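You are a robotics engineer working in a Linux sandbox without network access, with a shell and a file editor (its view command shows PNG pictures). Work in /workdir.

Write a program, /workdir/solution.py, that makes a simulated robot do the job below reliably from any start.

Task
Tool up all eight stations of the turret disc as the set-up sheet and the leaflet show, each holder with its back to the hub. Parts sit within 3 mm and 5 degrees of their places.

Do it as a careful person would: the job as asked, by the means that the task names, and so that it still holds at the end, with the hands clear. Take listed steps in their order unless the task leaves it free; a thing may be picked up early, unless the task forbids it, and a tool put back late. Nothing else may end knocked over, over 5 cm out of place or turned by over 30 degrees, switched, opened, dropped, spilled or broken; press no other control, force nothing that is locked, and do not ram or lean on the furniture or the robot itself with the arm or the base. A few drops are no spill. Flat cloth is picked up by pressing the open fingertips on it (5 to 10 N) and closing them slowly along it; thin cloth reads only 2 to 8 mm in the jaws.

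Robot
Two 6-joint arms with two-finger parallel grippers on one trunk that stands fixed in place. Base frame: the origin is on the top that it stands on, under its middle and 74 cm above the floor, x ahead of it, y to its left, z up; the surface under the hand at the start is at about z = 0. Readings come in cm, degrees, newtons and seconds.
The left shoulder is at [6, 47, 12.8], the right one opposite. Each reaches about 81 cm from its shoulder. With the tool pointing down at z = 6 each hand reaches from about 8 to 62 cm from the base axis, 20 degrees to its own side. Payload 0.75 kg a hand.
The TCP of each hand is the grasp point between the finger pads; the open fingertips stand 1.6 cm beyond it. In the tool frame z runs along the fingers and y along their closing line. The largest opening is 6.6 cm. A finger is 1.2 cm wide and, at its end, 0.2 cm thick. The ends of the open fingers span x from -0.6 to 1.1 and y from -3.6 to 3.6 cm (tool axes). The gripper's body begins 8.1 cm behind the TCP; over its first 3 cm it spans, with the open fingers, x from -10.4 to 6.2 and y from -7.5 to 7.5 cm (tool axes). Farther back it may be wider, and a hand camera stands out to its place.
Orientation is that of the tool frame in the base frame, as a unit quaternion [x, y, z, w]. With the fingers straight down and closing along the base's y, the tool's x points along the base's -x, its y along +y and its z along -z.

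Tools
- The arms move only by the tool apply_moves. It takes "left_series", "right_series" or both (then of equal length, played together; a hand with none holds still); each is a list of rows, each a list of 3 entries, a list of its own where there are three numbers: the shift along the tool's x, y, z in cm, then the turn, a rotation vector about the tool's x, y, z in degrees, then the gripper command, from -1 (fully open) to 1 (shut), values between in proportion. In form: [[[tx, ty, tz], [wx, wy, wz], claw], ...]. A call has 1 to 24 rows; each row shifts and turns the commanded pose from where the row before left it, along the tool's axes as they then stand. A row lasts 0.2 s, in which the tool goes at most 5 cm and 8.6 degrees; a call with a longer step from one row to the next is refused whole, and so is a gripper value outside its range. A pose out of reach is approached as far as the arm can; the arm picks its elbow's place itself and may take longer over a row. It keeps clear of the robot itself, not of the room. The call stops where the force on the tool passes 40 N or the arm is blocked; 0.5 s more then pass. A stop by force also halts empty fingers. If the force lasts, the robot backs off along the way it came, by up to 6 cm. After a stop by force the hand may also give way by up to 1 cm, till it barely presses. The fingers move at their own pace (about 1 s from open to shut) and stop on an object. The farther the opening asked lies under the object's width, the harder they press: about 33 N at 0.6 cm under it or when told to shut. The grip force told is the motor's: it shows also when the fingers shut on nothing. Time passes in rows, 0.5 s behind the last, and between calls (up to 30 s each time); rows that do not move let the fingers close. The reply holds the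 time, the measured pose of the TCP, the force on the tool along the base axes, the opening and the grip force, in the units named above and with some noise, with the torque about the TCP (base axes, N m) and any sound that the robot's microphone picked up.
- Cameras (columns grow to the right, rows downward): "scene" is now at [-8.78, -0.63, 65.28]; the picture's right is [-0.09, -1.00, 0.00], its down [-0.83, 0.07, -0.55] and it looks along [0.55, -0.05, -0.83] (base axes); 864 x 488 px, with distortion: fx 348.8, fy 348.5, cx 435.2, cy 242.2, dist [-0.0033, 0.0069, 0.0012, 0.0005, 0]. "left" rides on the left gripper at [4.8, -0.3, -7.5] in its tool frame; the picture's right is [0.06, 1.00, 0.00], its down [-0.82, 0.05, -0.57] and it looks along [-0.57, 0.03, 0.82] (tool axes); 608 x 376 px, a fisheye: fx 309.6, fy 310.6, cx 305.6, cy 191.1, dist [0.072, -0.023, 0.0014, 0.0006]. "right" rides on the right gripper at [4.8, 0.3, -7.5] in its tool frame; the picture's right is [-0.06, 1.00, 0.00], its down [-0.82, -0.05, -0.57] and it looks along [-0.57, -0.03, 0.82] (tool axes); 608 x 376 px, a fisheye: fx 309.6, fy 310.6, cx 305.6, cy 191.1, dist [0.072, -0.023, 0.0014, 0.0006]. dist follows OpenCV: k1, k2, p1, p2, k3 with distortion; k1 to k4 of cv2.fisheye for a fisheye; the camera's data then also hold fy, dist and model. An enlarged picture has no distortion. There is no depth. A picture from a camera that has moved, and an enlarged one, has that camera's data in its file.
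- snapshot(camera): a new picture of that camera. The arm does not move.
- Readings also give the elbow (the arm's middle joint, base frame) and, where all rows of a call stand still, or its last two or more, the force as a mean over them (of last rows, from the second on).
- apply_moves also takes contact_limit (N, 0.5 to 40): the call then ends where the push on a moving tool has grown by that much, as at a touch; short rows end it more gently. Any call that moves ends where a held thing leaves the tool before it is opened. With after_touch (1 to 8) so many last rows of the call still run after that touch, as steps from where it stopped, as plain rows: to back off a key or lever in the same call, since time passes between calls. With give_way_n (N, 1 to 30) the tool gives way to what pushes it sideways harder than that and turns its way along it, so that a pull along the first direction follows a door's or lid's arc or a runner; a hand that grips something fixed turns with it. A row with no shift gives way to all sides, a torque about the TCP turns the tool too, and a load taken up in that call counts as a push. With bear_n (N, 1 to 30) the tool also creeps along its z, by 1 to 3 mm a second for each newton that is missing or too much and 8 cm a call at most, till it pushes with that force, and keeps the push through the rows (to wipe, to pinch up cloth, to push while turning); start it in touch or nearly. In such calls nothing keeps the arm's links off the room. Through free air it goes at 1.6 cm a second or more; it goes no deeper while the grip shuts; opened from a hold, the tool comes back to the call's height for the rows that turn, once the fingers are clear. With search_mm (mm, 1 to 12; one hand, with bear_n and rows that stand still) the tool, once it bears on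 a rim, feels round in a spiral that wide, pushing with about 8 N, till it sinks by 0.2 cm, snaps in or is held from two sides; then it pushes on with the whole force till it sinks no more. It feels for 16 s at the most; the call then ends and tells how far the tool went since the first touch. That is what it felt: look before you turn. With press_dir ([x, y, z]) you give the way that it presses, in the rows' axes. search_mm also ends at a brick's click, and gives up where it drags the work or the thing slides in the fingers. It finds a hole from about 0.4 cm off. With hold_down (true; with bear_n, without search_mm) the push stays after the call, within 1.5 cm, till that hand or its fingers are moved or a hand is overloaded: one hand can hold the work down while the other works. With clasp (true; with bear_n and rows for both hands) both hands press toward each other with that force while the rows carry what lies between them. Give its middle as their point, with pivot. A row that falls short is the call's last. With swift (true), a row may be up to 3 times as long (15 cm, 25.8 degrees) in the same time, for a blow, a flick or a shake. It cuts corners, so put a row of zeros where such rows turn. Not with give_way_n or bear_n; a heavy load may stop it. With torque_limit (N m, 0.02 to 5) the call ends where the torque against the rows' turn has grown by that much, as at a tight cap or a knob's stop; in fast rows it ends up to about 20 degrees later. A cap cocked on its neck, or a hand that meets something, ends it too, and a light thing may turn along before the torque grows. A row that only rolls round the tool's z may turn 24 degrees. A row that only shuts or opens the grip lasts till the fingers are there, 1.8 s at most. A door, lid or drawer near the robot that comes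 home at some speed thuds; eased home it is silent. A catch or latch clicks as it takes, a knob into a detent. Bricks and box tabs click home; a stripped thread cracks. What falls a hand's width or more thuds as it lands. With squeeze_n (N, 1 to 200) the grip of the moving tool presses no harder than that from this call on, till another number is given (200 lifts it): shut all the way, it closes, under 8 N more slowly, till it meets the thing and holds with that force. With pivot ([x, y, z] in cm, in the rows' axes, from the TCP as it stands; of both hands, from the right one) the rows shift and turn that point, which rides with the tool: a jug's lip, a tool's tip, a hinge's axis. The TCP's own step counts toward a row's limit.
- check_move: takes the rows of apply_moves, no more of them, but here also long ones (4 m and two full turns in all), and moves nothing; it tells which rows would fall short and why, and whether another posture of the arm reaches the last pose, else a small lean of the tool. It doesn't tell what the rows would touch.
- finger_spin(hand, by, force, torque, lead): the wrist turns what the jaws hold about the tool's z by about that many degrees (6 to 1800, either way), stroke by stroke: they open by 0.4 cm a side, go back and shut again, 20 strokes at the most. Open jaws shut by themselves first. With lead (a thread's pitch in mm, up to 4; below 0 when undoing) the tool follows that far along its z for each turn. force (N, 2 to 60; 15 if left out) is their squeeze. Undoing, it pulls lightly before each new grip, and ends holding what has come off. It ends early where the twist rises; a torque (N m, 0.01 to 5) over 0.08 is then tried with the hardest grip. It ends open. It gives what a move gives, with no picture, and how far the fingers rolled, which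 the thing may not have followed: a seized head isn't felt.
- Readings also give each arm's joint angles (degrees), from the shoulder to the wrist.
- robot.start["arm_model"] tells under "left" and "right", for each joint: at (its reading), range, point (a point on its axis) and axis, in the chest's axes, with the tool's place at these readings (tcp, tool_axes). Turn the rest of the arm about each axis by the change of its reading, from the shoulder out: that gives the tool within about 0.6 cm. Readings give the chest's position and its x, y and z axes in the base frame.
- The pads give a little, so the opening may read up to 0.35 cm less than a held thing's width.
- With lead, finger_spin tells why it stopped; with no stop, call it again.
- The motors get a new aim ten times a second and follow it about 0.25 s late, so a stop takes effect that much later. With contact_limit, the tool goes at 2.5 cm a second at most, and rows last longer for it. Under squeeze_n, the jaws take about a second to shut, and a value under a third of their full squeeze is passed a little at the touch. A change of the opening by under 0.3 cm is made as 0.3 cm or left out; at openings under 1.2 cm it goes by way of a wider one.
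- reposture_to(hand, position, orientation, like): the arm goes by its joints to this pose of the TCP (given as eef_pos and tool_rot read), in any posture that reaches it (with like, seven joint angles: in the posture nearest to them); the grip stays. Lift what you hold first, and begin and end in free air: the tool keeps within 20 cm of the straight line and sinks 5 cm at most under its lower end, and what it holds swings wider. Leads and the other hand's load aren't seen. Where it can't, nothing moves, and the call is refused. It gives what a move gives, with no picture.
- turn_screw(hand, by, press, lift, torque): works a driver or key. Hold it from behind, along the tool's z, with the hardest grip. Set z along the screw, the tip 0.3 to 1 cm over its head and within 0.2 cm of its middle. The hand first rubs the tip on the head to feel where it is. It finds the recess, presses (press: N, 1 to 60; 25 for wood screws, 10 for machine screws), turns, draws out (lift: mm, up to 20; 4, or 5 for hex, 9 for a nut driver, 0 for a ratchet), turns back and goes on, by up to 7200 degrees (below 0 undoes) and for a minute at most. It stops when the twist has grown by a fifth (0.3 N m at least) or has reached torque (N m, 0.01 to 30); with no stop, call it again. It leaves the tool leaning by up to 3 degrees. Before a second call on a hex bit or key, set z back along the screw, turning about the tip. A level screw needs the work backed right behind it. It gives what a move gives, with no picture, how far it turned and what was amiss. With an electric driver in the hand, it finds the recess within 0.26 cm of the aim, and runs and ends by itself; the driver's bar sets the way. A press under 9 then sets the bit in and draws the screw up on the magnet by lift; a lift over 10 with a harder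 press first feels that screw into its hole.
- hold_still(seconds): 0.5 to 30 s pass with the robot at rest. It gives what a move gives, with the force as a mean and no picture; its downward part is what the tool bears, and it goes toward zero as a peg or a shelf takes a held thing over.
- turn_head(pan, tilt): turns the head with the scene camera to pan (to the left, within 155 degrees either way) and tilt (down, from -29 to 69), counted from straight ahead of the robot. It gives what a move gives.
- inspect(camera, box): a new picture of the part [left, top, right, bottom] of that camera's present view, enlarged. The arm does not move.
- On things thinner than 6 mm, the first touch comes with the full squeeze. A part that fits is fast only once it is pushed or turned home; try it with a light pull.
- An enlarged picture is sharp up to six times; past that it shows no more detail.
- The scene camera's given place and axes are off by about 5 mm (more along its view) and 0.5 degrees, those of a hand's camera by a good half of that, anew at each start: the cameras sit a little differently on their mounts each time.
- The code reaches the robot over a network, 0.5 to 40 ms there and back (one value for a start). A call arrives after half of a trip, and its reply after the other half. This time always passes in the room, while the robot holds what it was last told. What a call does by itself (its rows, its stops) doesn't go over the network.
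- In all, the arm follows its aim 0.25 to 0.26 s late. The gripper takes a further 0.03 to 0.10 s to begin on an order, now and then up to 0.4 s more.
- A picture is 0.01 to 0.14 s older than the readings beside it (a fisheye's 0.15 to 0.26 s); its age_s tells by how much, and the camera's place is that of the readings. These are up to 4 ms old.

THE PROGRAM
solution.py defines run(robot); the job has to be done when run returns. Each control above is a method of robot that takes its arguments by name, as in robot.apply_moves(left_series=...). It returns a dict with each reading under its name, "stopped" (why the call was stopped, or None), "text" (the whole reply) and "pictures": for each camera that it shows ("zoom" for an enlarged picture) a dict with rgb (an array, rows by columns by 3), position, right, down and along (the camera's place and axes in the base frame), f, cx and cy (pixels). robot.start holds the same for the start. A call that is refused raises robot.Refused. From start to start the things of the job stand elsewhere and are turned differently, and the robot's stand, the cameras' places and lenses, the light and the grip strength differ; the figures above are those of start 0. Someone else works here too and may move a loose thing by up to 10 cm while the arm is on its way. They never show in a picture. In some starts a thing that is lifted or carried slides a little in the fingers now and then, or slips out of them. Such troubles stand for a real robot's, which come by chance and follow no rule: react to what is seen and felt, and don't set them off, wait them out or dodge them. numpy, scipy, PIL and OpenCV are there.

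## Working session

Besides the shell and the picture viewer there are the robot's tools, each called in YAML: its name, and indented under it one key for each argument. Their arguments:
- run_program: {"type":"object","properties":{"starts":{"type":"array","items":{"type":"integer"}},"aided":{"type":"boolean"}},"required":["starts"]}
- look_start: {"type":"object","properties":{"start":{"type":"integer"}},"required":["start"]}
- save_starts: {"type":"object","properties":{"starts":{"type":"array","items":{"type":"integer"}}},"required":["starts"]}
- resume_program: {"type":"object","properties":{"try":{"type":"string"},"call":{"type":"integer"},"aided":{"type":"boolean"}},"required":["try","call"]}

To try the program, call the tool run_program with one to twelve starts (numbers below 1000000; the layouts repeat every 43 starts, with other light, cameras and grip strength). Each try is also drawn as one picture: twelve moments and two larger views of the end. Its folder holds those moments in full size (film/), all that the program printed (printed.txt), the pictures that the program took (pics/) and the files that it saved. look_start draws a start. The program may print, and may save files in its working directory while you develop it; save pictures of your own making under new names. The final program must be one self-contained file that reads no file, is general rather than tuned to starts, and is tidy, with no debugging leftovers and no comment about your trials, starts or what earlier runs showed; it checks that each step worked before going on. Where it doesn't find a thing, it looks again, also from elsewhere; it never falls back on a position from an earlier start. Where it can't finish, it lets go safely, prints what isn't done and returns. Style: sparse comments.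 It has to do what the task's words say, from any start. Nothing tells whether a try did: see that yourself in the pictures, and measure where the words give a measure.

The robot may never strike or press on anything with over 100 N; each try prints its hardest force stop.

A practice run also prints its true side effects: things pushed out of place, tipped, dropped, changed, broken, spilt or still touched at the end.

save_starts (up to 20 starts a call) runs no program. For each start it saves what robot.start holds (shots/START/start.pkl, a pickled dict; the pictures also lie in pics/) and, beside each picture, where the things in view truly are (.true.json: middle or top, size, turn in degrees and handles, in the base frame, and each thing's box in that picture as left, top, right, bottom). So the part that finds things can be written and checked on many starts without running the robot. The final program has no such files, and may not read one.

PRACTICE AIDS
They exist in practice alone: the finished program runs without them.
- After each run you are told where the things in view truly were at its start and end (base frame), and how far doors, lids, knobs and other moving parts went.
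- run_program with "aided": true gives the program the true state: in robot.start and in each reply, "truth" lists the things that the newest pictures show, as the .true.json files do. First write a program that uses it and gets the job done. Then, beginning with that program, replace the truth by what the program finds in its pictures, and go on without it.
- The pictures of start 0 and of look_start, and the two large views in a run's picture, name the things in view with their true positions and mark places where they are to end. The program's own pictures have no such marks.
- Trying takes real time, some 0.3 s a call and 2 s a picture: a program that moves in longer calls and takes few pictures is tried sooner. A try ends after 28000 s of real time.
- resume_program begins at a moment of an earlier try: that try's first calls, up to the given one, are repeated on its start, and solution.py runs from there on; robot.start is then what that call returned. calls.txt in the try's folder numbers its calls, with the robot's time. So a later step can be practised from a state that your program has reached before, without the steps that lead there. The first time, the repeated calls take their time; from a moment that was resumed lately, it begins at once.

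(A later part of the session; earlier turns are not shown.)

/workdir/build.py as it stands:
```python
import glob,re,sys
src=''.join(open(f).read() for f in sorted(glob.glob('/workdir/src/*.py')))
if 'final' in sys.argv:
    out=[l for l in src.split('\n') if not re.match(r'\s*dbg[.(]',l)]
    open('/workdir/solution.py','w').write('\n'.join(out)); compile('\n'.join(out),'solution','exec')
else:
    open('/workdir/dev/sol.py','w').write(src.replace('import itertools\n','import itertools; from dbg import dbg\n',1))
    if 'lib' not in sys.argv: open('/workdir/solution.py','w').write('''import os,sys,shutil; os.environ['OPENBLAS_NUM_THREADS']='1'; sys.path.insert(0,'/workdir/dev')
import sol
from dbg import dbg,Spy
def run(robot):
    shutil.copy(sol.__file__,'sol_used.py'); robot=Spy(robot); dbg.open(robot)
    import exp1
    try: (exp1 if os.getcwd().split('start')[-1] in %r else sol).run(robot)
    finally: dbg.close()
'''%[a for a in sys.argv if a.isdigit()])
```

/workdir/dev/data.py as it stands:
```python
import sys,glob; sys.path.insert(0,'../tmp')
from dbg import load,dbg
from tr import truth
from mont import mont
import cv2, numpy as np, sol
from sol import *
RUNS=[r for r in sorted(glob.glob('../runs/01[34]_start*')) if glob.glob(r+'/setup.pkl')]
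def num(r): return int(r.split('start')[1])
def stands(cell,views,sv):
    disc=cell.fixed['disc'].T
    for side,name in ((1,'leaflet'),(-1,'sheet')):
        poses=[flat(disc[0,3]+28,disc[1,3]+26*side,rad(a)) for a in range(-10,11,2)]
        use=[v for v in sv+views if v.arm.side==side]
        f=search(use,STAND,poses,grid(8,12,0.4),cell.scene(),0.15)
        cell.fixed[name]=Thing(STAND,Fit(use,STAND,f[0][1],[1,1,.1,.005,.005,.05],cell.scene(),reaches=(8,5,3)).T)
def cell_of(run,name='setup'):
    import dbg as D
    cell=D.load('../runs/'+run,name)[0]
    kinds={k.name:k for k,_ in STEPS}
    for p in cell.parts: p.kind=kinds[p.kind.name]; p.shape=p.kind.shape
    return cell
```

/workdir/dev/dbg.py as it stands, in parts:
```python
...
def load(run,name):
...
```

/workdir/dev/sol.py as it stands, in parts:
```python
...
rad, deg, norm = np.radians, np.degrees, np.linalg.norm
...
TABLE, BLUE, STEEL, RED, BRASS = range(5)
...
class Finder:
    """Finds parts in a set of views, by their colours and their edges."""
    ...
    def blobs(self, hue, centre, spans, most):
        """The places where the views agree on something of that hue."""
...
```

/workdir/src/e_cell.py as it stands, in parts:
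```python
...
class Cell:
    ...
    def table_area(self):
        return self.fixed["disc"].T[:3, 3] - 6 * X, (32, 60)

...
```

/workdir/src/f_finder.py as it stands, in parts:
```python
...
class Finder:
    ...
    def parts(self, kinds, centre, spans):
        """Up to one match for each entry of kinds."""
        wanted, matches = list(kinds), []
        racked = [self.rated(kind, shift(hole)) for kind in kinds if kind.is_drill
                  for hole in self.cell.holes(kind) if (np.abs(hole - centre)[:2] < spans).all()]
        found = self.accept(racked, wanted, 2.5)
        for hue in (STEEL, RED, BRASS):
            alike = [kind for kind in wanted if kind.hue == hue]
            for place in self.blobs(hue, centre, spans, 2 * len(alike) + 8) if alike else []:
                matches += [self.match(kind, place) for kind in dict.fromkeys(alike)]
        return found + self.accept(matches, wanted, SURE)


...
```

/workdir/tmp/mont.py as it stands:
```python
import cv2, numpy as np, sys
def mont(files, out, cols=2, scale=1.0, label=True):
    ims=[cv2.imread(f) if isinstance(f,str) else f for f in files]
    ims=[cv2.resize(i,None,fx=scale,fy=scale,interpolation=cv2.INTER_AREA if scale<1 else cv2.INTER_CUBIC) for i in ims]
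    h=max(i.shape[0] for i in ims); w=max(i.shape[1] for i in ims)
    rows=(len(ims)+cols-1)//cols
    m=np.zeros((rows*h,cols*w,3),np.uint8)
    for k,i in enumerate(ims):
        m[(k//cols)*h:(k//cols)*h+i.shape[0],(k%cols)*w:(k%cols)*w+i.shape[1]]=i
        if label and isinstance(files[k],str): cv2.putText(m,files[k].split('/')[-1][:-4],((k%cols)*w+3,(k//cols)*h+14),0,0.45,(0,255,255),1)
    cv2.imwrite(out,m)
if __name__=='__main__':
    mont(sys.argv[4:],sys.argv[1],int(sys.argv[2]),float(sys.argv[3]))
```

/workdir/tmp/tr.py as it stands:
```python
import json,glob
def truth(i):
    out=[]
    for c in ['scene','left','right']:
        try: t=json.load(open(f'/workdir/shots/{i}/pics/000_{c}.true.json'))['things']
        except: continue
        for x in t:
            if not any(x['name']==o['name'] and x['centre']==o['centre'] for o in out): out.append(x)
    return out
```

View /workdir/tmp/o.png

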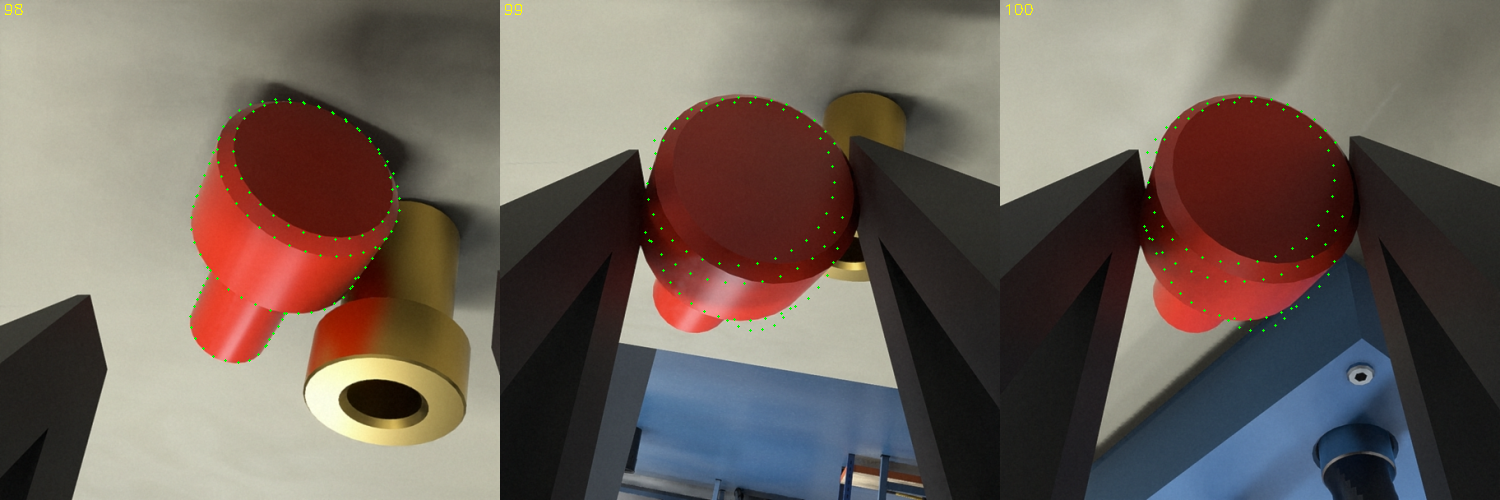

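```bash
cd /workdir/dev && cat > t_b.py <<'EOF'
from data import *
import dbg as D, os
for run in sorted(glob.glob('../runs/03[0134]_start*')):
    try: cell,views=D.load(run,'setup')
    except Exception: continue
    parts=[p for p in cell.parts if p.T is not None]
    cell.parts=[p for p in parts if p.kind.is_drill]
    tr=truth(num(run)%43)
    out=[]
    for hue,names in ((STEEL,('black','silver')),(RED,('red',)),(BRASS,('brass',))):
        B=np.array(Finder(cell,views).blobs(hue,*cell.table_area(),60))
        ranks=[]
        for t in tr:
            if t['name'].split()[0] in names:
                d=norm(B[:,:2]-t['centre'][:2],axis=1); k=np.nonzero(d<3.2)[0]
                ranks.append(f"{t['name'][0]}{k[0] if len(k) else -1}")
        out.append(f"{len(B)}:{','.join(ranks)}")
    print(os.path.basename(run),*out,flush=True)
EOF
OPENBLAS_NUM_THREADS=1 python3 t_b.py
```

```text
030_start11 29:b0,b3,b2,s4,s5,s1 5:r1,r0 2:b1,b0
030_start17 26:b1,b5,b0,s2,s3,s4 4:r1,r0 2:b1,b0
030_start19 36:b1,b3,b2,s5,s4,s0 4:r0,r1 2:b0,b1
030_start21 37:b0,b1,b3,s8,s2,s4 5:r0,r1 3:b1,b0
030_start23 25:b3,b5,b12,s2,s1,s0 7:r1,r0 2:b0,b1
030_start40 40:b2,b10,b0,s3,s1,s4 7:r0,r1 2:b1,b0
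031_start45 24:b2,b5,b1,s4,s0,s3 6:r0,r1 2:b1,b0
031_start49 31:b2,b4,b1,s3,s6,s0 3:r0,r1 2:b1,b0
031_start53 35:b1,b5,b3,s2,s4,s0 5:r0,r1 2:b0,b1
031_start59 32:b2,b3,b0,s8,s4,s1 4:r0,r1 2:b1,b0
031_start69 35:b0,b3,b1,s5,s2,s4 4:r0,r1 3:b1,b0
033_start47 30:b1,b0,b7,s3,s2,s6 3:r0,r1 2:b0,b1
033_start50 43:b3,b6,b1,s5,s7,s4 4:r1,r0 3:b1,b0
033_start51 33:b2,b1,b5,s4,s3,s0 5:r1,r0 2:b1,b0
033_start55 27:b2,b1,b0,s9,s3,s6 3:r1,r0 2:b1,b0
033_start56 32:b1,b2,b0,s5,s4,s3 4:r1,r0 2:b0,b1
033_start63 36:b1,b3,b6,s5,s2,s0 4:r0,r1 2:b0,b1
034_start57 42:b0,b1,b5,s4,s6,s2 5:r1,r0 3:b0,b1
034_start58 25:b0,b3,b2,s5,s4,s1 4:r1,r0 2:b1,b0
034_start60 30:b0,b4,b1,s5,s2,s3 5:r0,r1 3:b0,b1
034_start61 26:b0,b2,b4,s1,s3,s5 5:r0,r1 3:b0,b1
034_start65 32:b5,b2,b0,s3,s4,s1 4:r1,r0 2:b1,b0
034_start67 60:b1,b8,b2,s18,s19,s3 6:r1,r0 4:b1,b0
034_start68 29:b6,b2,b3,s0,s1,s4 5:r0,r1 3:b0,b1
034_start93 54:b0,b11,b10,s7,s3,s6 6:r0,r1 2:b1,b0
```

```bash
cd /workdir && sed -i 's/2 \* len(alike) + 8/2 * len(alike) + 10/' src/f_finder.py && python3 build.py
```

```text
(no output)
```

run_program:
  starts: [67,70,71,72,75,76,77,78,79,80]
  aided: true

```text
start 67: the program ran to its end; ended at 944 s after 742 calls; force stops 0; side effects: none; picture: runs/035_start67/film.png
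truly, at the start (base frame, cm): black turning holder middle [19.5, 39.4, 1.8], turned -34.0 degrees; black turning holder middle [35.0, 23.0, 3.6], turned -90.0 degrees; black turning holder middle [47.2, 18.3, 1.3], turned -133.0 degrees; silver boring holder middle [28.0, 34.1, 3.9], turned -90.0 degrees; silver boring holder middle [35.0, 34.1, 3.9], turned -90.0 degrees; silver boring holder middle [50.7, 30.1, 3.3], turned -178.0 degrees; red station stopper middle [20.2, -28.2, 2.4], turned -28.0 degrees; red station stopper middle [21.2, 0.0, 2.4], turned -87.0 degrees; brass sleeve middle [26.1, -29.9, 1.9], turned -5.0 degrees; brass sleeve middle [48.3, -20.4, 1.9], turned -166.0 degrees; gold spot drill middle [30.5, -34.0, 4.3], turned -90.0 degrees; long reamer middle [37.5, -34.0, 6.2], turned -90.0 degrees; thick black drill middle [37.5, -40.0, 5.7], turned -90.0 degrees; set-up sheet middle [64.0, -24.3, 13.3], turned -83.0 degrees; masking tape middle [68.0, -56.0, 1.3], turned -90.0 degrees; leaflet middle [65.5, 26.8, 13.3], turned -89.0 degrees
truly, at the end (base frame, cm): black turning holder middle [45.1, 8.1, 7.0], turned 45.0 degrees; black turning holder middle [25.6, 0.0, 7.0], turned -180.0 degrees; black turning holder middle [45.0, -8.0, 7.0], turned -45.0 degrees; silver boring holder middle [30.0, -6.9, 7.3], turned -135.0 degrees; silver boring holder middle [46.8, 0.0, 7.3], turned -1.0 degrees; silver boring holder middle [30.1, 6.9, 7.3], turned 136.0 degrees; red station stopper middle [37.0, -9.4, 6.4], turned 119.0 degrees; red station stopper middle [37.0, 9.4, 6.4], turned 17.0 degrees; brass sleeve middle [30.1, 6.8, 9.9], turned 62.0 degrees; brass sleeve middle [30.1, -6.9, 9.9], turned 43.0 degrees; gold spot drill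 middle [30.1, -6.9, 11.5], turned -91.0 degrees; long reamer middle [30.1, 6.8, 13.4], turned 164.0 degrees; thick black drill middle [46.7, 0.0, 12.9], turned 58.0 degrees
All eight stations are tooled up.

start 70: the program ran to its end; ended at 941 s after 755 calls; force stops 0; side effects: none; picture: runs/035_start70/film.png
truly, at the start (base frame, cm): black turning holder middle [8.2, 25.2, 1.8], turned -63.0 degrees; black turning holder middle [30.0, 18.0, 3.6], turned -90.0 degrees; black turning holder middle [37.0, 18.0, 3.6], turned -90.0 degrees; silver boring holder middle [33.4, 41.0, 3.3], turned -85.0 degrees; silver boring holder middle [30.0, 29.1, 3.9], turned -90.0 degrees; silver boring holder middle [44.1, 10.4, 3.3], turned -148.0 degrees; red station stopper middle [12.7, -6.7, 2.4], turned -27.0 degrees; red station stopper middle [9.4, -31.2, 2.4], turned -82.0 degrees; brass sleeve middle [27.0, -55.8, 1.9], turned 121.0 degrees; brass sleeve middle [10.7, -20.1, 1.9], turned -106.0 degrees; gold spot drill middle [25.5, -39.0, 4.3], turned -90.0 degrees; long reamer middle [32.5, -39.0, 6.2], turned -90.0 degrees; thick black drill middle [32.5, -45.0, 5.7], turned -90.0 degrees; leaflet middle [59.4, 16.5, 13.3], turned -89.0 degrees; set-up sheet middle [61.3, -27.5, 13.3], turned -90.0 degrees
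truly, at the end (base frame, cm): black turning holder middle [40.1, -13.1, 7.0], turned -46.0 degrees; black turning holder middle [40.1, 3.0, 7.0], turned 44.0 degrees; black turning holder middle [20.6, -5.0, 7.0], turned -180.0 degrees; silver boring holder middle [25.0, -12.0, 7.3], turned -135.0 degrees; silver boring holder middle [41.8, -5.0, 7.3], turned 0.0 degrees; silver boring holder middle [25.1, 1.9, 7.3], turned 135.0 degrees; red station stopper middle [32.0, 4.4, 6.4], turned -102.0 degrees; red station stopper middle [32.0, -14.4, 6.4], turned 8.0 degrees; brass sleeve middle [25.1, -11.9, 9.9], turned -15.0 degrees; brass sleeve middle [25.2, 1.9, 9.9], turned -120.0 degrees; gold spot drill middle [25.1, -11.9, 11.5], turned 135.0 degrees; long reamer middle [25.2, 1.9, 13.4], turned -81.0 degrees; thick black drill middle [41.7, -5.0, 12.9], turned 165.0 degrees
All eight stations are tooled up.

start 71: the program ran to its end; ended at 1229 s after 984 calls; force stops 0; side effects: none; picture: runs/035_start71/film.png
truly, at the start (base frame, cm): black turning holder middle [14.8, 18.2, 1.8], turned -94.0 degrees; black turning holder middle [35.0, 18.0, 3.6], turned -90.0 degrees; black turning holder middle [42.0, 18.0, 3.6], turned -90.0 degrees; silver boring holder middle [28.0, 29.1, 3.9], turned -90.0 degrees; silver boring holder middle [35.0, 29.1, 3.9], turned -90.0 degrees; silver boring holder middle [51.0, 23.4, 3.3], turned -125.0 degrees; red station stopper middle [42.8, -30.6, 2.4], turned -36.0 degrees; red station stopper middle [50.1, -44.0, 2.4], turned -112.0 degrees; brass sleeve middle [43.4, -55.6, 1.9], turned 54.0 degrees; brass sleeve middle [18.1, -17.3, 1.9], turned -130.0 degrees; gold spot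 drill middle [30.5, -39.0, 4.3], turned -90.0 degrees; long reamer middle [37.5, -39.0, 6.2], turned -90.0 degrees; thick black drill middle [37.5, -45.0, 5.7], turned -90.0 degrees; leaflet middle [67.6, 14.9, 13.3], turned -89.0 degrees; set-up sheet middle [66.4, -32.2, 13.3], turned -88.0 degrees
truly, at the end (base frame, cm): black turning holder middle [25.6, -5.0, 7.0], turned 180.0 degrees; black turning holder middle [45.0, 3.0, 7.0], turned 44.0 degrees; black turning holder middle [45.1, -13.0, 7.0], turned -45.0 degrees; silver boring holder middle [30.0, -11.9, 7.3], turned -135.0 degrees; silver boring holder middle [46.8, -5.0, 7.3], turned -1.0 degrees; silver boring holder middle [30.0, 2.0, 7.3], turned 135.0 degrees; red station stopper middle [37.0, -14.4, 6.4], turned -96.0 degrees; red station stopper middle [37.0, 4.4, 6.4], turned -172.0 degrees; brass sleeve middle [30.1, 1.8, 9.9], turned 90.0 degrees; brass sleeve middle [30.1, -11.8, 9.9], turned 81.0 degrees; gold spot drill middle [30.1, -11.8, 11.5], turned -134.0 degrees; long reamer middle [30.1, 1.8, 13.4], turned -44.0 degrees; thick black drill middle [46.7, -5.0, 12.9], turned -169.0 degrees
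All eight stations are tooled up.

start 72: the program ran to its end; ended at 921 s after 757 calls; force stops 0; side effects: none; picture: runs/035_start72/film.png
truly, at the start (base frame, cm): black turning holder middle [28.0, 33.0, 3.6], turned -90.0 degrees; black turning holder middle [35.0, 33.0, 3.6], turned -90.0 degrees; black turning holder middle [46.7, 38.4, 2.8], turned 174.0 degrees; silver boring holder middle [28.0, 44.1, 3.9], turned -90.0 degrees; silver boring holder middle [35.0, 44.1, 3.9], turned -90.0 degrees; silver boring holder middle [49.5, 27.9, 3.3], turned 157.0 degrees; red station stopper middle [45.2, -8.0, 2.4], turned -157.0 degrees; red station stopper middle [51.1, -23.0, 2.4], turned -43.0 degrees; brass sleeve middle [12.4, -10.4, 1.9], turned -47.0 degrees; brass sleeve middle [37.7, -35.2, 1.9], turned 89.0 degrees; gold spot drill middle [30.5, -24.0, 4.3], turned -90.0 degrees; long reamer middle [37.5, -24.0, 6.2], turned -90.0 degrees; thick black drill middle [37.5, -30.0, 5.7], turned -90.0 degrees; set-up sheet middle [66.5, -15.0, 13.3], turned -87.0 degrees; leaflet middle [64.7, 39.2, 13.3], turned -90.0 degrees
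truly, at the end (base frame, cm): black turning holder middle [45.1, 1.9, 7.0], turned -44.0 degrees; black turning holder middle [25.6, 10.0, 7.0], turned 180.0 degrees; black turning holder middle [45.0, 18.0, 7.0], turned 45.0 degrees; silver boring holder middle [46.8, 10.0, 7.3], turned 0.0 degrees; silver boring holder middle [30.1, 3.0, 7.3], turned -135.0 degrees; silver boring holder middle [30.1, 16.9, 7.3], turned 135.0 degrees; red station stopper middle [37.0, 0.6, 6.4], turned -53.0 degrees; red station stopper middle [37.0, 19.4, 6.4], turned 9.0 degrees; brass sleeve middle [30.2, 16.8, 9.9], turned -60.0 degrees; brass sleeve middle [30.2, 3.1, 9.9], turned 29.0 degrees; gold spot drill middle [30.2, 3.1, 11.5], turned 60.0 degrees; long reamer middle [30.2, 16.8, 13.4], turned -16.0 degrees; thick black drill middle [46.7, 10.0, 12.9], turned -18.0 degrees
All eight stations are tooled up.

start 75: the program ran to its end; ended at 1220 s after 896 calls; force stops 0; side effects: none; picture: runs/035_start75/film.png
truly, at the start (base frame, cm): black turning holder middle [23.0, 28.0, 3.6], turned -90.0 degrees; black turning holder middle [30.0, 28.0, 3.6], turned -90.0 degrees; black turning holder middle [42.6, 26.1, 2.8], turned -164.0 degrees; silver boring holder middle [3.4, 28.8, 3.3], turned 132.0 degrees; silver boring holder middle [30.0, 39.1, 3.9], turned -90.0 degrees; silver boring holder middle [44.7, 38.5, 3.3], turned 18.0 degrees; red station stopper middle [13.0, 4.6, 2.4], turned 143.0 degrees; red station stopper middle [43.0, -41.6, 2.4], turned 110.0 degrees; brass sleeve middle [9.7, -17.3, 1.9], turned -74.0 degrees; brass sleeve middle [37.2, -10.2, 1.9], turned -64.0 degrees; gold spot drill middle [25.5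, -29.0, 4.3], turned -90.0 degrees; long reamer middle [32.5, -29.0, 6.2], turned -90.0 degrees; thick black drill middle [32.5, -35.0, 5.7], turned -90.0 degrees; set-up sheet middle [59.0, -17.6, 13.3], turned -94.0 degrees; leaflet middle [60.3, 30.8, 13.3], turned -89.0 degrees
truly, at the end (base frame, cm): black turning holder middle [40.1, -3.0, 7.0], turned -45.0 degrees; black turning holder middle [20.6, 5.0, 7.0], turned 180.0 degrees; black turning holder middle [40.0, 13.1, 7.0], turned 45.0 degrees; silver boring holder middle [25.0, 12.0, 7.3], turned 135.0 degrees; silver boring holder middle [41.8, 5.0, 7.3], turned 0.0 degrees; silver boring holder middle [25.1, -1.9, 7.3], turned -135.0 degrees; red station stopper middle [32.0, 14.4, 6.4], turned -140.0 degrees; red station stopper middle [32.0, -4.4, 6.4], turned 156.0 degrees; brass sleeve middle [25.1, 11.9, 9.9], turned -162.0 degrees; brass sleeve middle [25.2, -1.8, 9.9], turned 147.0 degrees; gold spot drill middle [25.2, -1.8, 11.5], turned 128.0 degrees; long reamer middle [25.1, 11.9, 13.4], turned 106.0 degrees; thick black drill middle [41.7, 5.0, 12.9], turned 75.0 degrees
All eight stations are tooled up.

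start 76: the program ran to its end; ended at 1046 s after 811 calls; force stops 0; side effects: none; picture: runs/035_start76/film.png
truly, at the start (base frame, cm): black turning holder middle [20.5, 31.5, 1.3], turned -54.0 degrees; black turning holder middle [35.0, 18.0, 3.6], turned -90.0 degrees; black turning holder middle [48.0, 28.6, 2.8], turned -149.0 degrees; silver boring holder middle [18.8, 22.8, 3.3], turned 33.0 degrees; silver boring holder middle [35.0, 29.1, 3.9], turned -90.0 degrees; silver boring holder middle [48.7, 11.1, 3.3], turned 50.0 degrees; red station stopper middle [46.1, -23.0, 2.4], turned 125.0 degrees; red station stopper middle [16.3, -27.3, 2.4], turned 40.0 degrees; brass sleeve middle [25.9, -38.5, 1.9], turned 74.0 degrees; brass sleeve middle [26.6, -48.9, 2.0], turned 33.0 degrees; gold spot drill middle [30.5, -39.0, 4.3], turned -90.0 degrees; long reamer middle [37.5, -39.0, 6.2], turned -90.0 degrees; thick black drill middle [37.5, -45.0, 5.7], turned -90.0 degrees
truly, at the end (base frame, cm): black turning holder middle [45.0, -13.1, 7.0], turned -45.0 degrees; black turning holder middle [45.1, 3.1, 7.0], turned 45.0 degrees; black turning holder middle [25.6, -5.0, 7.0], turned 180.0 degrees; silver boring holder middle [30.1, -11.9, 7.3], turned -135.0 degrees; silver boring holder middle [46.8, -5.0, 7.3], turned -1.0 degrees; silver boring holder middle [30.1, 2.0, 7.3], turned 135.0 degrees; red station stopper middle [37.0, 4.4, 6.4], turned 80.0 degrees; red station stopper middle [37.0, -14.4, 6.4], turned 40.0 degrees; brass sleeve middle [30.2, 1.9, 9.9], turned 105.0 degrees; brass sleeve middle [30.2, -11.8, 9.9], turned -29.0 degrees; gold spot drill middle [30.2, -11.9, 11.5], turned -45.0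 degrees; long reamer middle [30.2, 1.9, 13.4], turned 165.0 degrees; thick black drill middle [46.7, -5.0, 12.9], turned -166.0 degrees
All eight stations are tooled up.

start 77: the program ran to its end; ended at 1006 s after 805 calls; force stops 0; side effects: none; picture: runs/035_start77/film.png
truly, at the start (base frame, cm): black turning holder middle [12.6, 32.1, 1.8], turned 89.0 degrees; black turning holder middle [35.0, 23.0, 3.6], turned -90.0 degrees; black turning holder middle [49.1, 17.0, 1.8], turned -59.0 degrees; silver boring holder middle [19.9, 32.9, 3.3], turned -17.0 degrees; silver boring holder middle [35.0, 34.1, 3.9], turned -90.0 degrees; silver boring holder middle [50.6, 38.3, 3.3], turned -154.0 degrees; red station stopper middle [17.9, -8.3, 2.4], turned 176.0 degrees; red station stopper middle [50.1, -18.1, 2.4], turned -157.0 degrees; brass sleeve middle [25.8, -33.0, 1.9], turned 66.0 degrees; brass sleeve middle [21.8, -23.8, 1.9], turned 3.0 degrees; gold spot drill middle [30.5, -34.0, 4.3], turned -90.0 degrees; long reamer middle [37.5, -34.0, 6.2], turned -90.0 degrees; thick black drill middle [37.5, -40.0, 5.7], turned -90.0 degrees; leaflet middle [66.9, 22.5, 13.3], turned -90.0 degrees; set-up sheet middle [64.9, -23.8, 13.3], turned -94.0 degrees
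truly, at the end (base frame, cm): black turning holder middle [25.6, 0.0, 7.0], turned 180.0 degrees; black turning holder middle [45.1, 8.0, 7.0], turned 45.0 degrees; black turning holder middle [45.1, -8.1, 7.0], turned -44.0 degrees; silver boring holder middle [46.8, 0.0, 7.3], turned -1.0 degrees; silver boring holder middle [30.1, -6.9, 7.3], turned -135.0 degrees; silver boring holder middle [30.1, 6.9, 7.3], turned 135.0 degrees; red station stopper middle [37.0, 9.4, 6.4], turned -139.0 degrees; red station stopper middle [37.0, -9.4, 6.4], turned -20.0 degrees; brass sleeve middle [30.1, 6.9, 9.9], turned 142.0 degrees; brass sleeve middle [30.2, -6.9, 9.9], turned -11.0 degrees; gold spot drill middle [30.1, -6.9, 11.5], turned -105.0 degrees; long reamer middle [30.1, 6.9, 13.4], turned -1.0 degrees; thick black drill middle [46.8, 0.0, 12.9], turned -105.0 degrees
All eight stations are tooled up.

start 78: the program ran to its end; ended at 963 s after 766 calls; force stops 0; side effects: none; picture: runs/035_start78/film.png
truly, at the start (base frame, cm): black turning holder middle [19.4, 27.8, 1.8], turned -78.0 degrees; black turning holder middle [35.0, 23.0, 3.6], turned -90.0 degrees; black turning holder middle [50.6, 30.8, 1.8], turned -16.0 degrees; silver boring holder middle [28.0, 34.1, 3.9], turned -90.0 degrees; silver boring holder middle [35.0, 34.1, 3.9], turned -90.0 degrees; silver boring holder middle [43.8, 15.2, 3.3], turned 162.0 degrees; red station stopper middle [11.0, -16.7, 2.4], turned -115.0 degrees; red station stopper middle [39.1, -17.0, 2.4], turned -174.0 degrees; brass sleeve middle [23.0, -19.8, 1.9], turned 62.0 degrees; brass sleeve middle [47.0, -14.9, 1.9], turned 146.0 degrees; gold spot drill middle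 [30.5, -34.0, 4.3], turned -90.0 degrees; long reamer middle [37.5, -34.0, 6.2], turned -90.0 degrees; thick black drill middle [37.5, -40.0, 5.7], turned -90.0 degrees; set-up sheet middle [65.9, -22.5, 13.3], turned -89.0 degrees; leaflet middle [66.2, 26.5, 13.3], turned -88.0 degrees
truly, at the end (base frame, cm): black turning holder middle [45.1, 8.1, 7.0], turned 45.0 degrees; black turning holder middle [25.6, 0.0, 7.0], turned 180.0 degrees; black turning holder middle [45.0, -8.1, 7.0], turned -46.0 degrees; silver boring holder middle [46.8, 0.0, 7.3], turned 0.0 degrees; silver boring holder middle [30.1, 6.9, 7.3], turned 135.0 degrees; silver boring holder middle [30.1, -6.9, 7.3], turned -135.0 degrees; red station stopper middle [37.0, 9.4, 6.4], turned -173.0 degrees; red station stopper middle [37.0, -9.4, 6.4], turned 9.0 degrees; brass sleeve middle [30.1, -6.9, 9.9], turned 135.0 degrees; brass sleeve middle [30.1, 6.8, 9.9], turned 113.0 degrees; gold spot drill middle [30.1, -6.9, 11.5], turned 165.0 degrees; long reamer middle [30.2, 6.8, 13.4], turned 88.0 degrees; thick black drill middle [46.7, 0.0, 12.9], turned 13.0 degrees
All eight stations are tooled up.

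start 79: the program ran to its end; ended at 893 s after 737 calls; force stops 0; side effects: none; picture: runs/035_start79/film.png
truly, at the start (base frame, cm): black turning holder middle [13.1, 18.9, 1.8], turned -8.0 degrees; black turning holder middle [35.0, 23.0, 3.6], turned -90.0 degrees; black turning holder middle [51.5, 15.0, 1.3], turned -82.0 degrees; silver boring holder middle [13.3, 30.8, 3.3], turned -156.0 degrees; silver boring holder middle [35.0, 34.1, 3.9], turned -90.0 degrees; silver boring holder middle [51.4, 25.8, 3.3], turned 101.0 degrees; red station stopper middle [45.0, -38.5, 2.4], turned 101.0 degrees; red station stopper middle [48.8, -29.2, 2.4], turned -176.0 degrees; brass sleeve middle [45.1, -16.6, 1.9], turned -95.0 degrees; brass sleeve middle [22.2, -26.9, 1.9], turned -176.0 degrees; gold spot drill middle [30.5, -34.0, 4.3], turned -90.0 degrees; long reamer middle [37.5, -34.0, 6.2], turned -90.0 degrees; thick black drill middle [37.5, -40.0, 5.7], turned -90.0 degrees; leaflet middle [65.2, 23.0, 13.3], turned -89.0 degrees; set-up sheet middle [63.6, -23.1, 13.3], turned -93.0 degrees
truly, at the end (base frame, cm): black turning holder middle [25.6, 0.0, 7.0], turned -180.0 degrees; black turning holder middle [45.1, 8.0, 7.0], turned 45.0 degrees; black turning holder middle [45.0, -8.0, 7.0], turned -45.0 degrees; silver boring holder middle [30.0, 6.9, 7.3], turned 135.0 degrees; silver boring holder middle [30.0, -6.9, 7.3], turned -135.0 degrees; silver boring holder middle [46.8, 0.0, 7.3], turned 0.0 degrees; red station stopper middle [37.0, 9.4, 6.4], turned 101.0 degrees; red station stopper middle [37.0, -9.4, 6.4], turned 139.0 degrees; brass sleeve middle [30.1, -6.8, 9.9], turned -63.0 degrees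; brass sleeve middle [30.1, 6.8, 9.9], turned 171.0 degrees; gold spot drill middle [30.1, -6.8, 11.5], turned 151.0 degrees; long reamer middle [30.1, 6.8, 13.4], turned 60.0 degrees; thick black drill middle [46.7, 0.0, 12.9], turned 76.0 degrees
All eight stations are tooled up.

start 80: the program ran to its end; ended at 977 s after 784 calls; force stops 0; side effects: none; picture: runs/035_start80/film.png
truly, at the start (base frame, cm): black turning holder middle [28.0, 23.0, 3.6], turned -90.0 degrees; black turning holder middle [35.0, 23.0, 3.6], turned -90.0 degrees; black turning holder middle [42.0, 23.0, 3.6], turned -90.0 degrees; silver boring holder middle [28.0, 34.1, 3.9], turned -90.0 degrees; silver boring holder middle [35.0, 34.1, 3.9], turned -90.0 degrees; silver boring holder middle [50.0, 23.4, 3.3], turned -61.0 degrees; red station stopper middle [10.8, -2.4, 2.4], turned -161.0 degrees; red station stopper middle [46.8, -14.3, 2.4], turned -75.0 degrees; brass sleeve middle [19.9, -23.1, 1.9], turned -8.0 degrees; brass sleeve middle [32.8, -14.5, 1.9], turned -22.0 degrees; gold spot drill middle [30.5, -34.0, 4.3], turned -90.0 degrees; long reamer middle [37.5, -34.0, 6.2], turned -90.0 degrees; thick black drill middle [37.5, -40.0, 5.7], turned -90.0 degrees; set-up sheet middle [64.8, -27.0, 13.3], turned -89.0 degrees; leaflet middle [66.9, 27.2, 13.3], turned -91.0 degrees
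truly, at the end (base frame, cm): black turning holder middle [45.0, 8.1, 7.0], turned 45.0 degrees; black turning holder middle [45.0, -8.0, 7.0], turned -45.0 degrees; black turning holder middle [25.6, 0.0, 7.0], turned 180.0 degrees; silver boring holder middle [30.1, -6.9, 7.3], turned -134.0 degrees; silver boring holder middle [46.8, 0.0, 7.3], turned 0.0 degrees; silver boring holder middle [30.1, 6.9, 7.3], turned 135.0 degrees; red station stopper middle [37.0, 9.4, 6.4], turned -113.0 degrees; red station stopper middle [37.0, -9.4, 6.4], turned 90.0 degrees; brass sleeve middle [30.2, -6.8, 9.9], turned 54.0 degrees; brass sleeve middle [30.2, 6.8, 9.9], turned -36.0 degrees; gold spot drill middle [30.2, -6.8, 11.5], turned 104.0 degrees; long reamer middle [30.1, 6.8, 13.4], turned -135.0 degrees; thick black drill middle [46.7, 0.0, 12.9], turned -13.0 degrees
All eight stations are tooled up.
```

```bash
cd /workdir; tmp/sm 035 | grep -v "narrow way.* [34] [34].0"; for r in runs/035_start*; do echo $(basename $r) $(grep -h " stand " $r/log.txt | sed 's/.*stand//; s/  */ /g; s/\[(.*//' | tr '\n' '|'); done
```

```text
== 035_start67 All eight stations are tooled up.
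[568 c421 p80] TROUBLE the red stopper is not where it was 
[944 c742 p133] end: wall 1353 cpu 170 MB 247
== 035_start70 All eight stations are tooled up.
[44 c31 p7] narrow way left 5 4.0
[299 c216 p49] TROUBLE the BLK is not where it was 
[941 c755 p133] end: wall 1364 cpu 180 MB 254
== 035_start71 All eight stations are tooled up.
[294 c208 p46] TROUBLE the left arm stopped: stopped in row 5 (left hand): the held thing left the tool; the commanded pose is now the measured one 
[865 c668 p112] TROUBLE the right arm stopped: stopped in row 6 (right hand): the held thing left the tool; the commanded pose is now the measured one
[961 c754 p126] push (0, 0) 0.42
[1229 c984 p161] end: wall 1676 cpu 206 MB 247
== 035_start72 All eight stations are tooled up.
[921 c757 p132] end: wall 1394 cpu 173 MB 259
== 035_start75 All eight stations are tooled up.
[287 c199 p43] TROUBLE the left arm stopped: stopped in row 6 (left hand): the held thing left the tool; the commanded pose is now the measured one 
[507 c353 p67] TROUBLE the SLV is not where it was 
[1220 c896 p149] end: wall 1697 cpu 254 MB 241
== 035_start76 All eight stations are tooled up.
[60 c48 p13] narrow way left 5 4.0
[1046 c811 p137] end: wall 1517 cpu 198 MB 233
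== 035_start77 All eight stations are tooled up.
[1006 c805 p134] end: wall 1455 cpu 173 MB 241
== 035_start78 All eight stations are tooled up.
[963 c766 p131] end: wall 1406 cpu 165 MB 242
== 035_start79 All eight stations are tooled up.
[893 c737 p128] end: wall 1298 cpu 146 MB 259
== 035_start80 All eight stations are tooled up.
[977 c784 p131] end: wall 1428 cpu 162 MB 250
035_start67 0.44 304 31 [66.13 26.39] | 0.45 363 28 [ 63.96 -24.7 ] |
035_start70 0.32 384 30 [59.78 17.22] | 0.38 372 31 [ 61.5 -27.66] |
035_start71 0.43 258 33 [67.76 14.58] []| 0.52 296 28 [ 66.72 -31.97] []|
035_start72 0.38 300 31 [67.23 37.66] []| 0.44 309 30 [ 67.01 -16.36] []|
035_start75 0.47 379 33 [60.46 31.1 ] | 0.59 314 34 [ 59.44 -17.64] |
035_start76 0.43 334 29 [67.11 19.17] []| 0.5 294 33 [ 67.72 -25.59] []|
035_start77 0.56 307 31 [67.72 22.54] []| 0.46 365 30 [ 65.74 -23.48] []|
035_start78 0.52 285 34 [67.27 26.21] | 0.42 348 30 [ 66.57 -22.66] []|
035_start79 0.39 329 31 [65.14 23.8 ] | 0.51 312 27 [ 64.18 -22.41] []|
035_start80 0.4 330 31 [67.98 27. ] []| 0.46 292 28 [ 65.51 -27.48] []|
```

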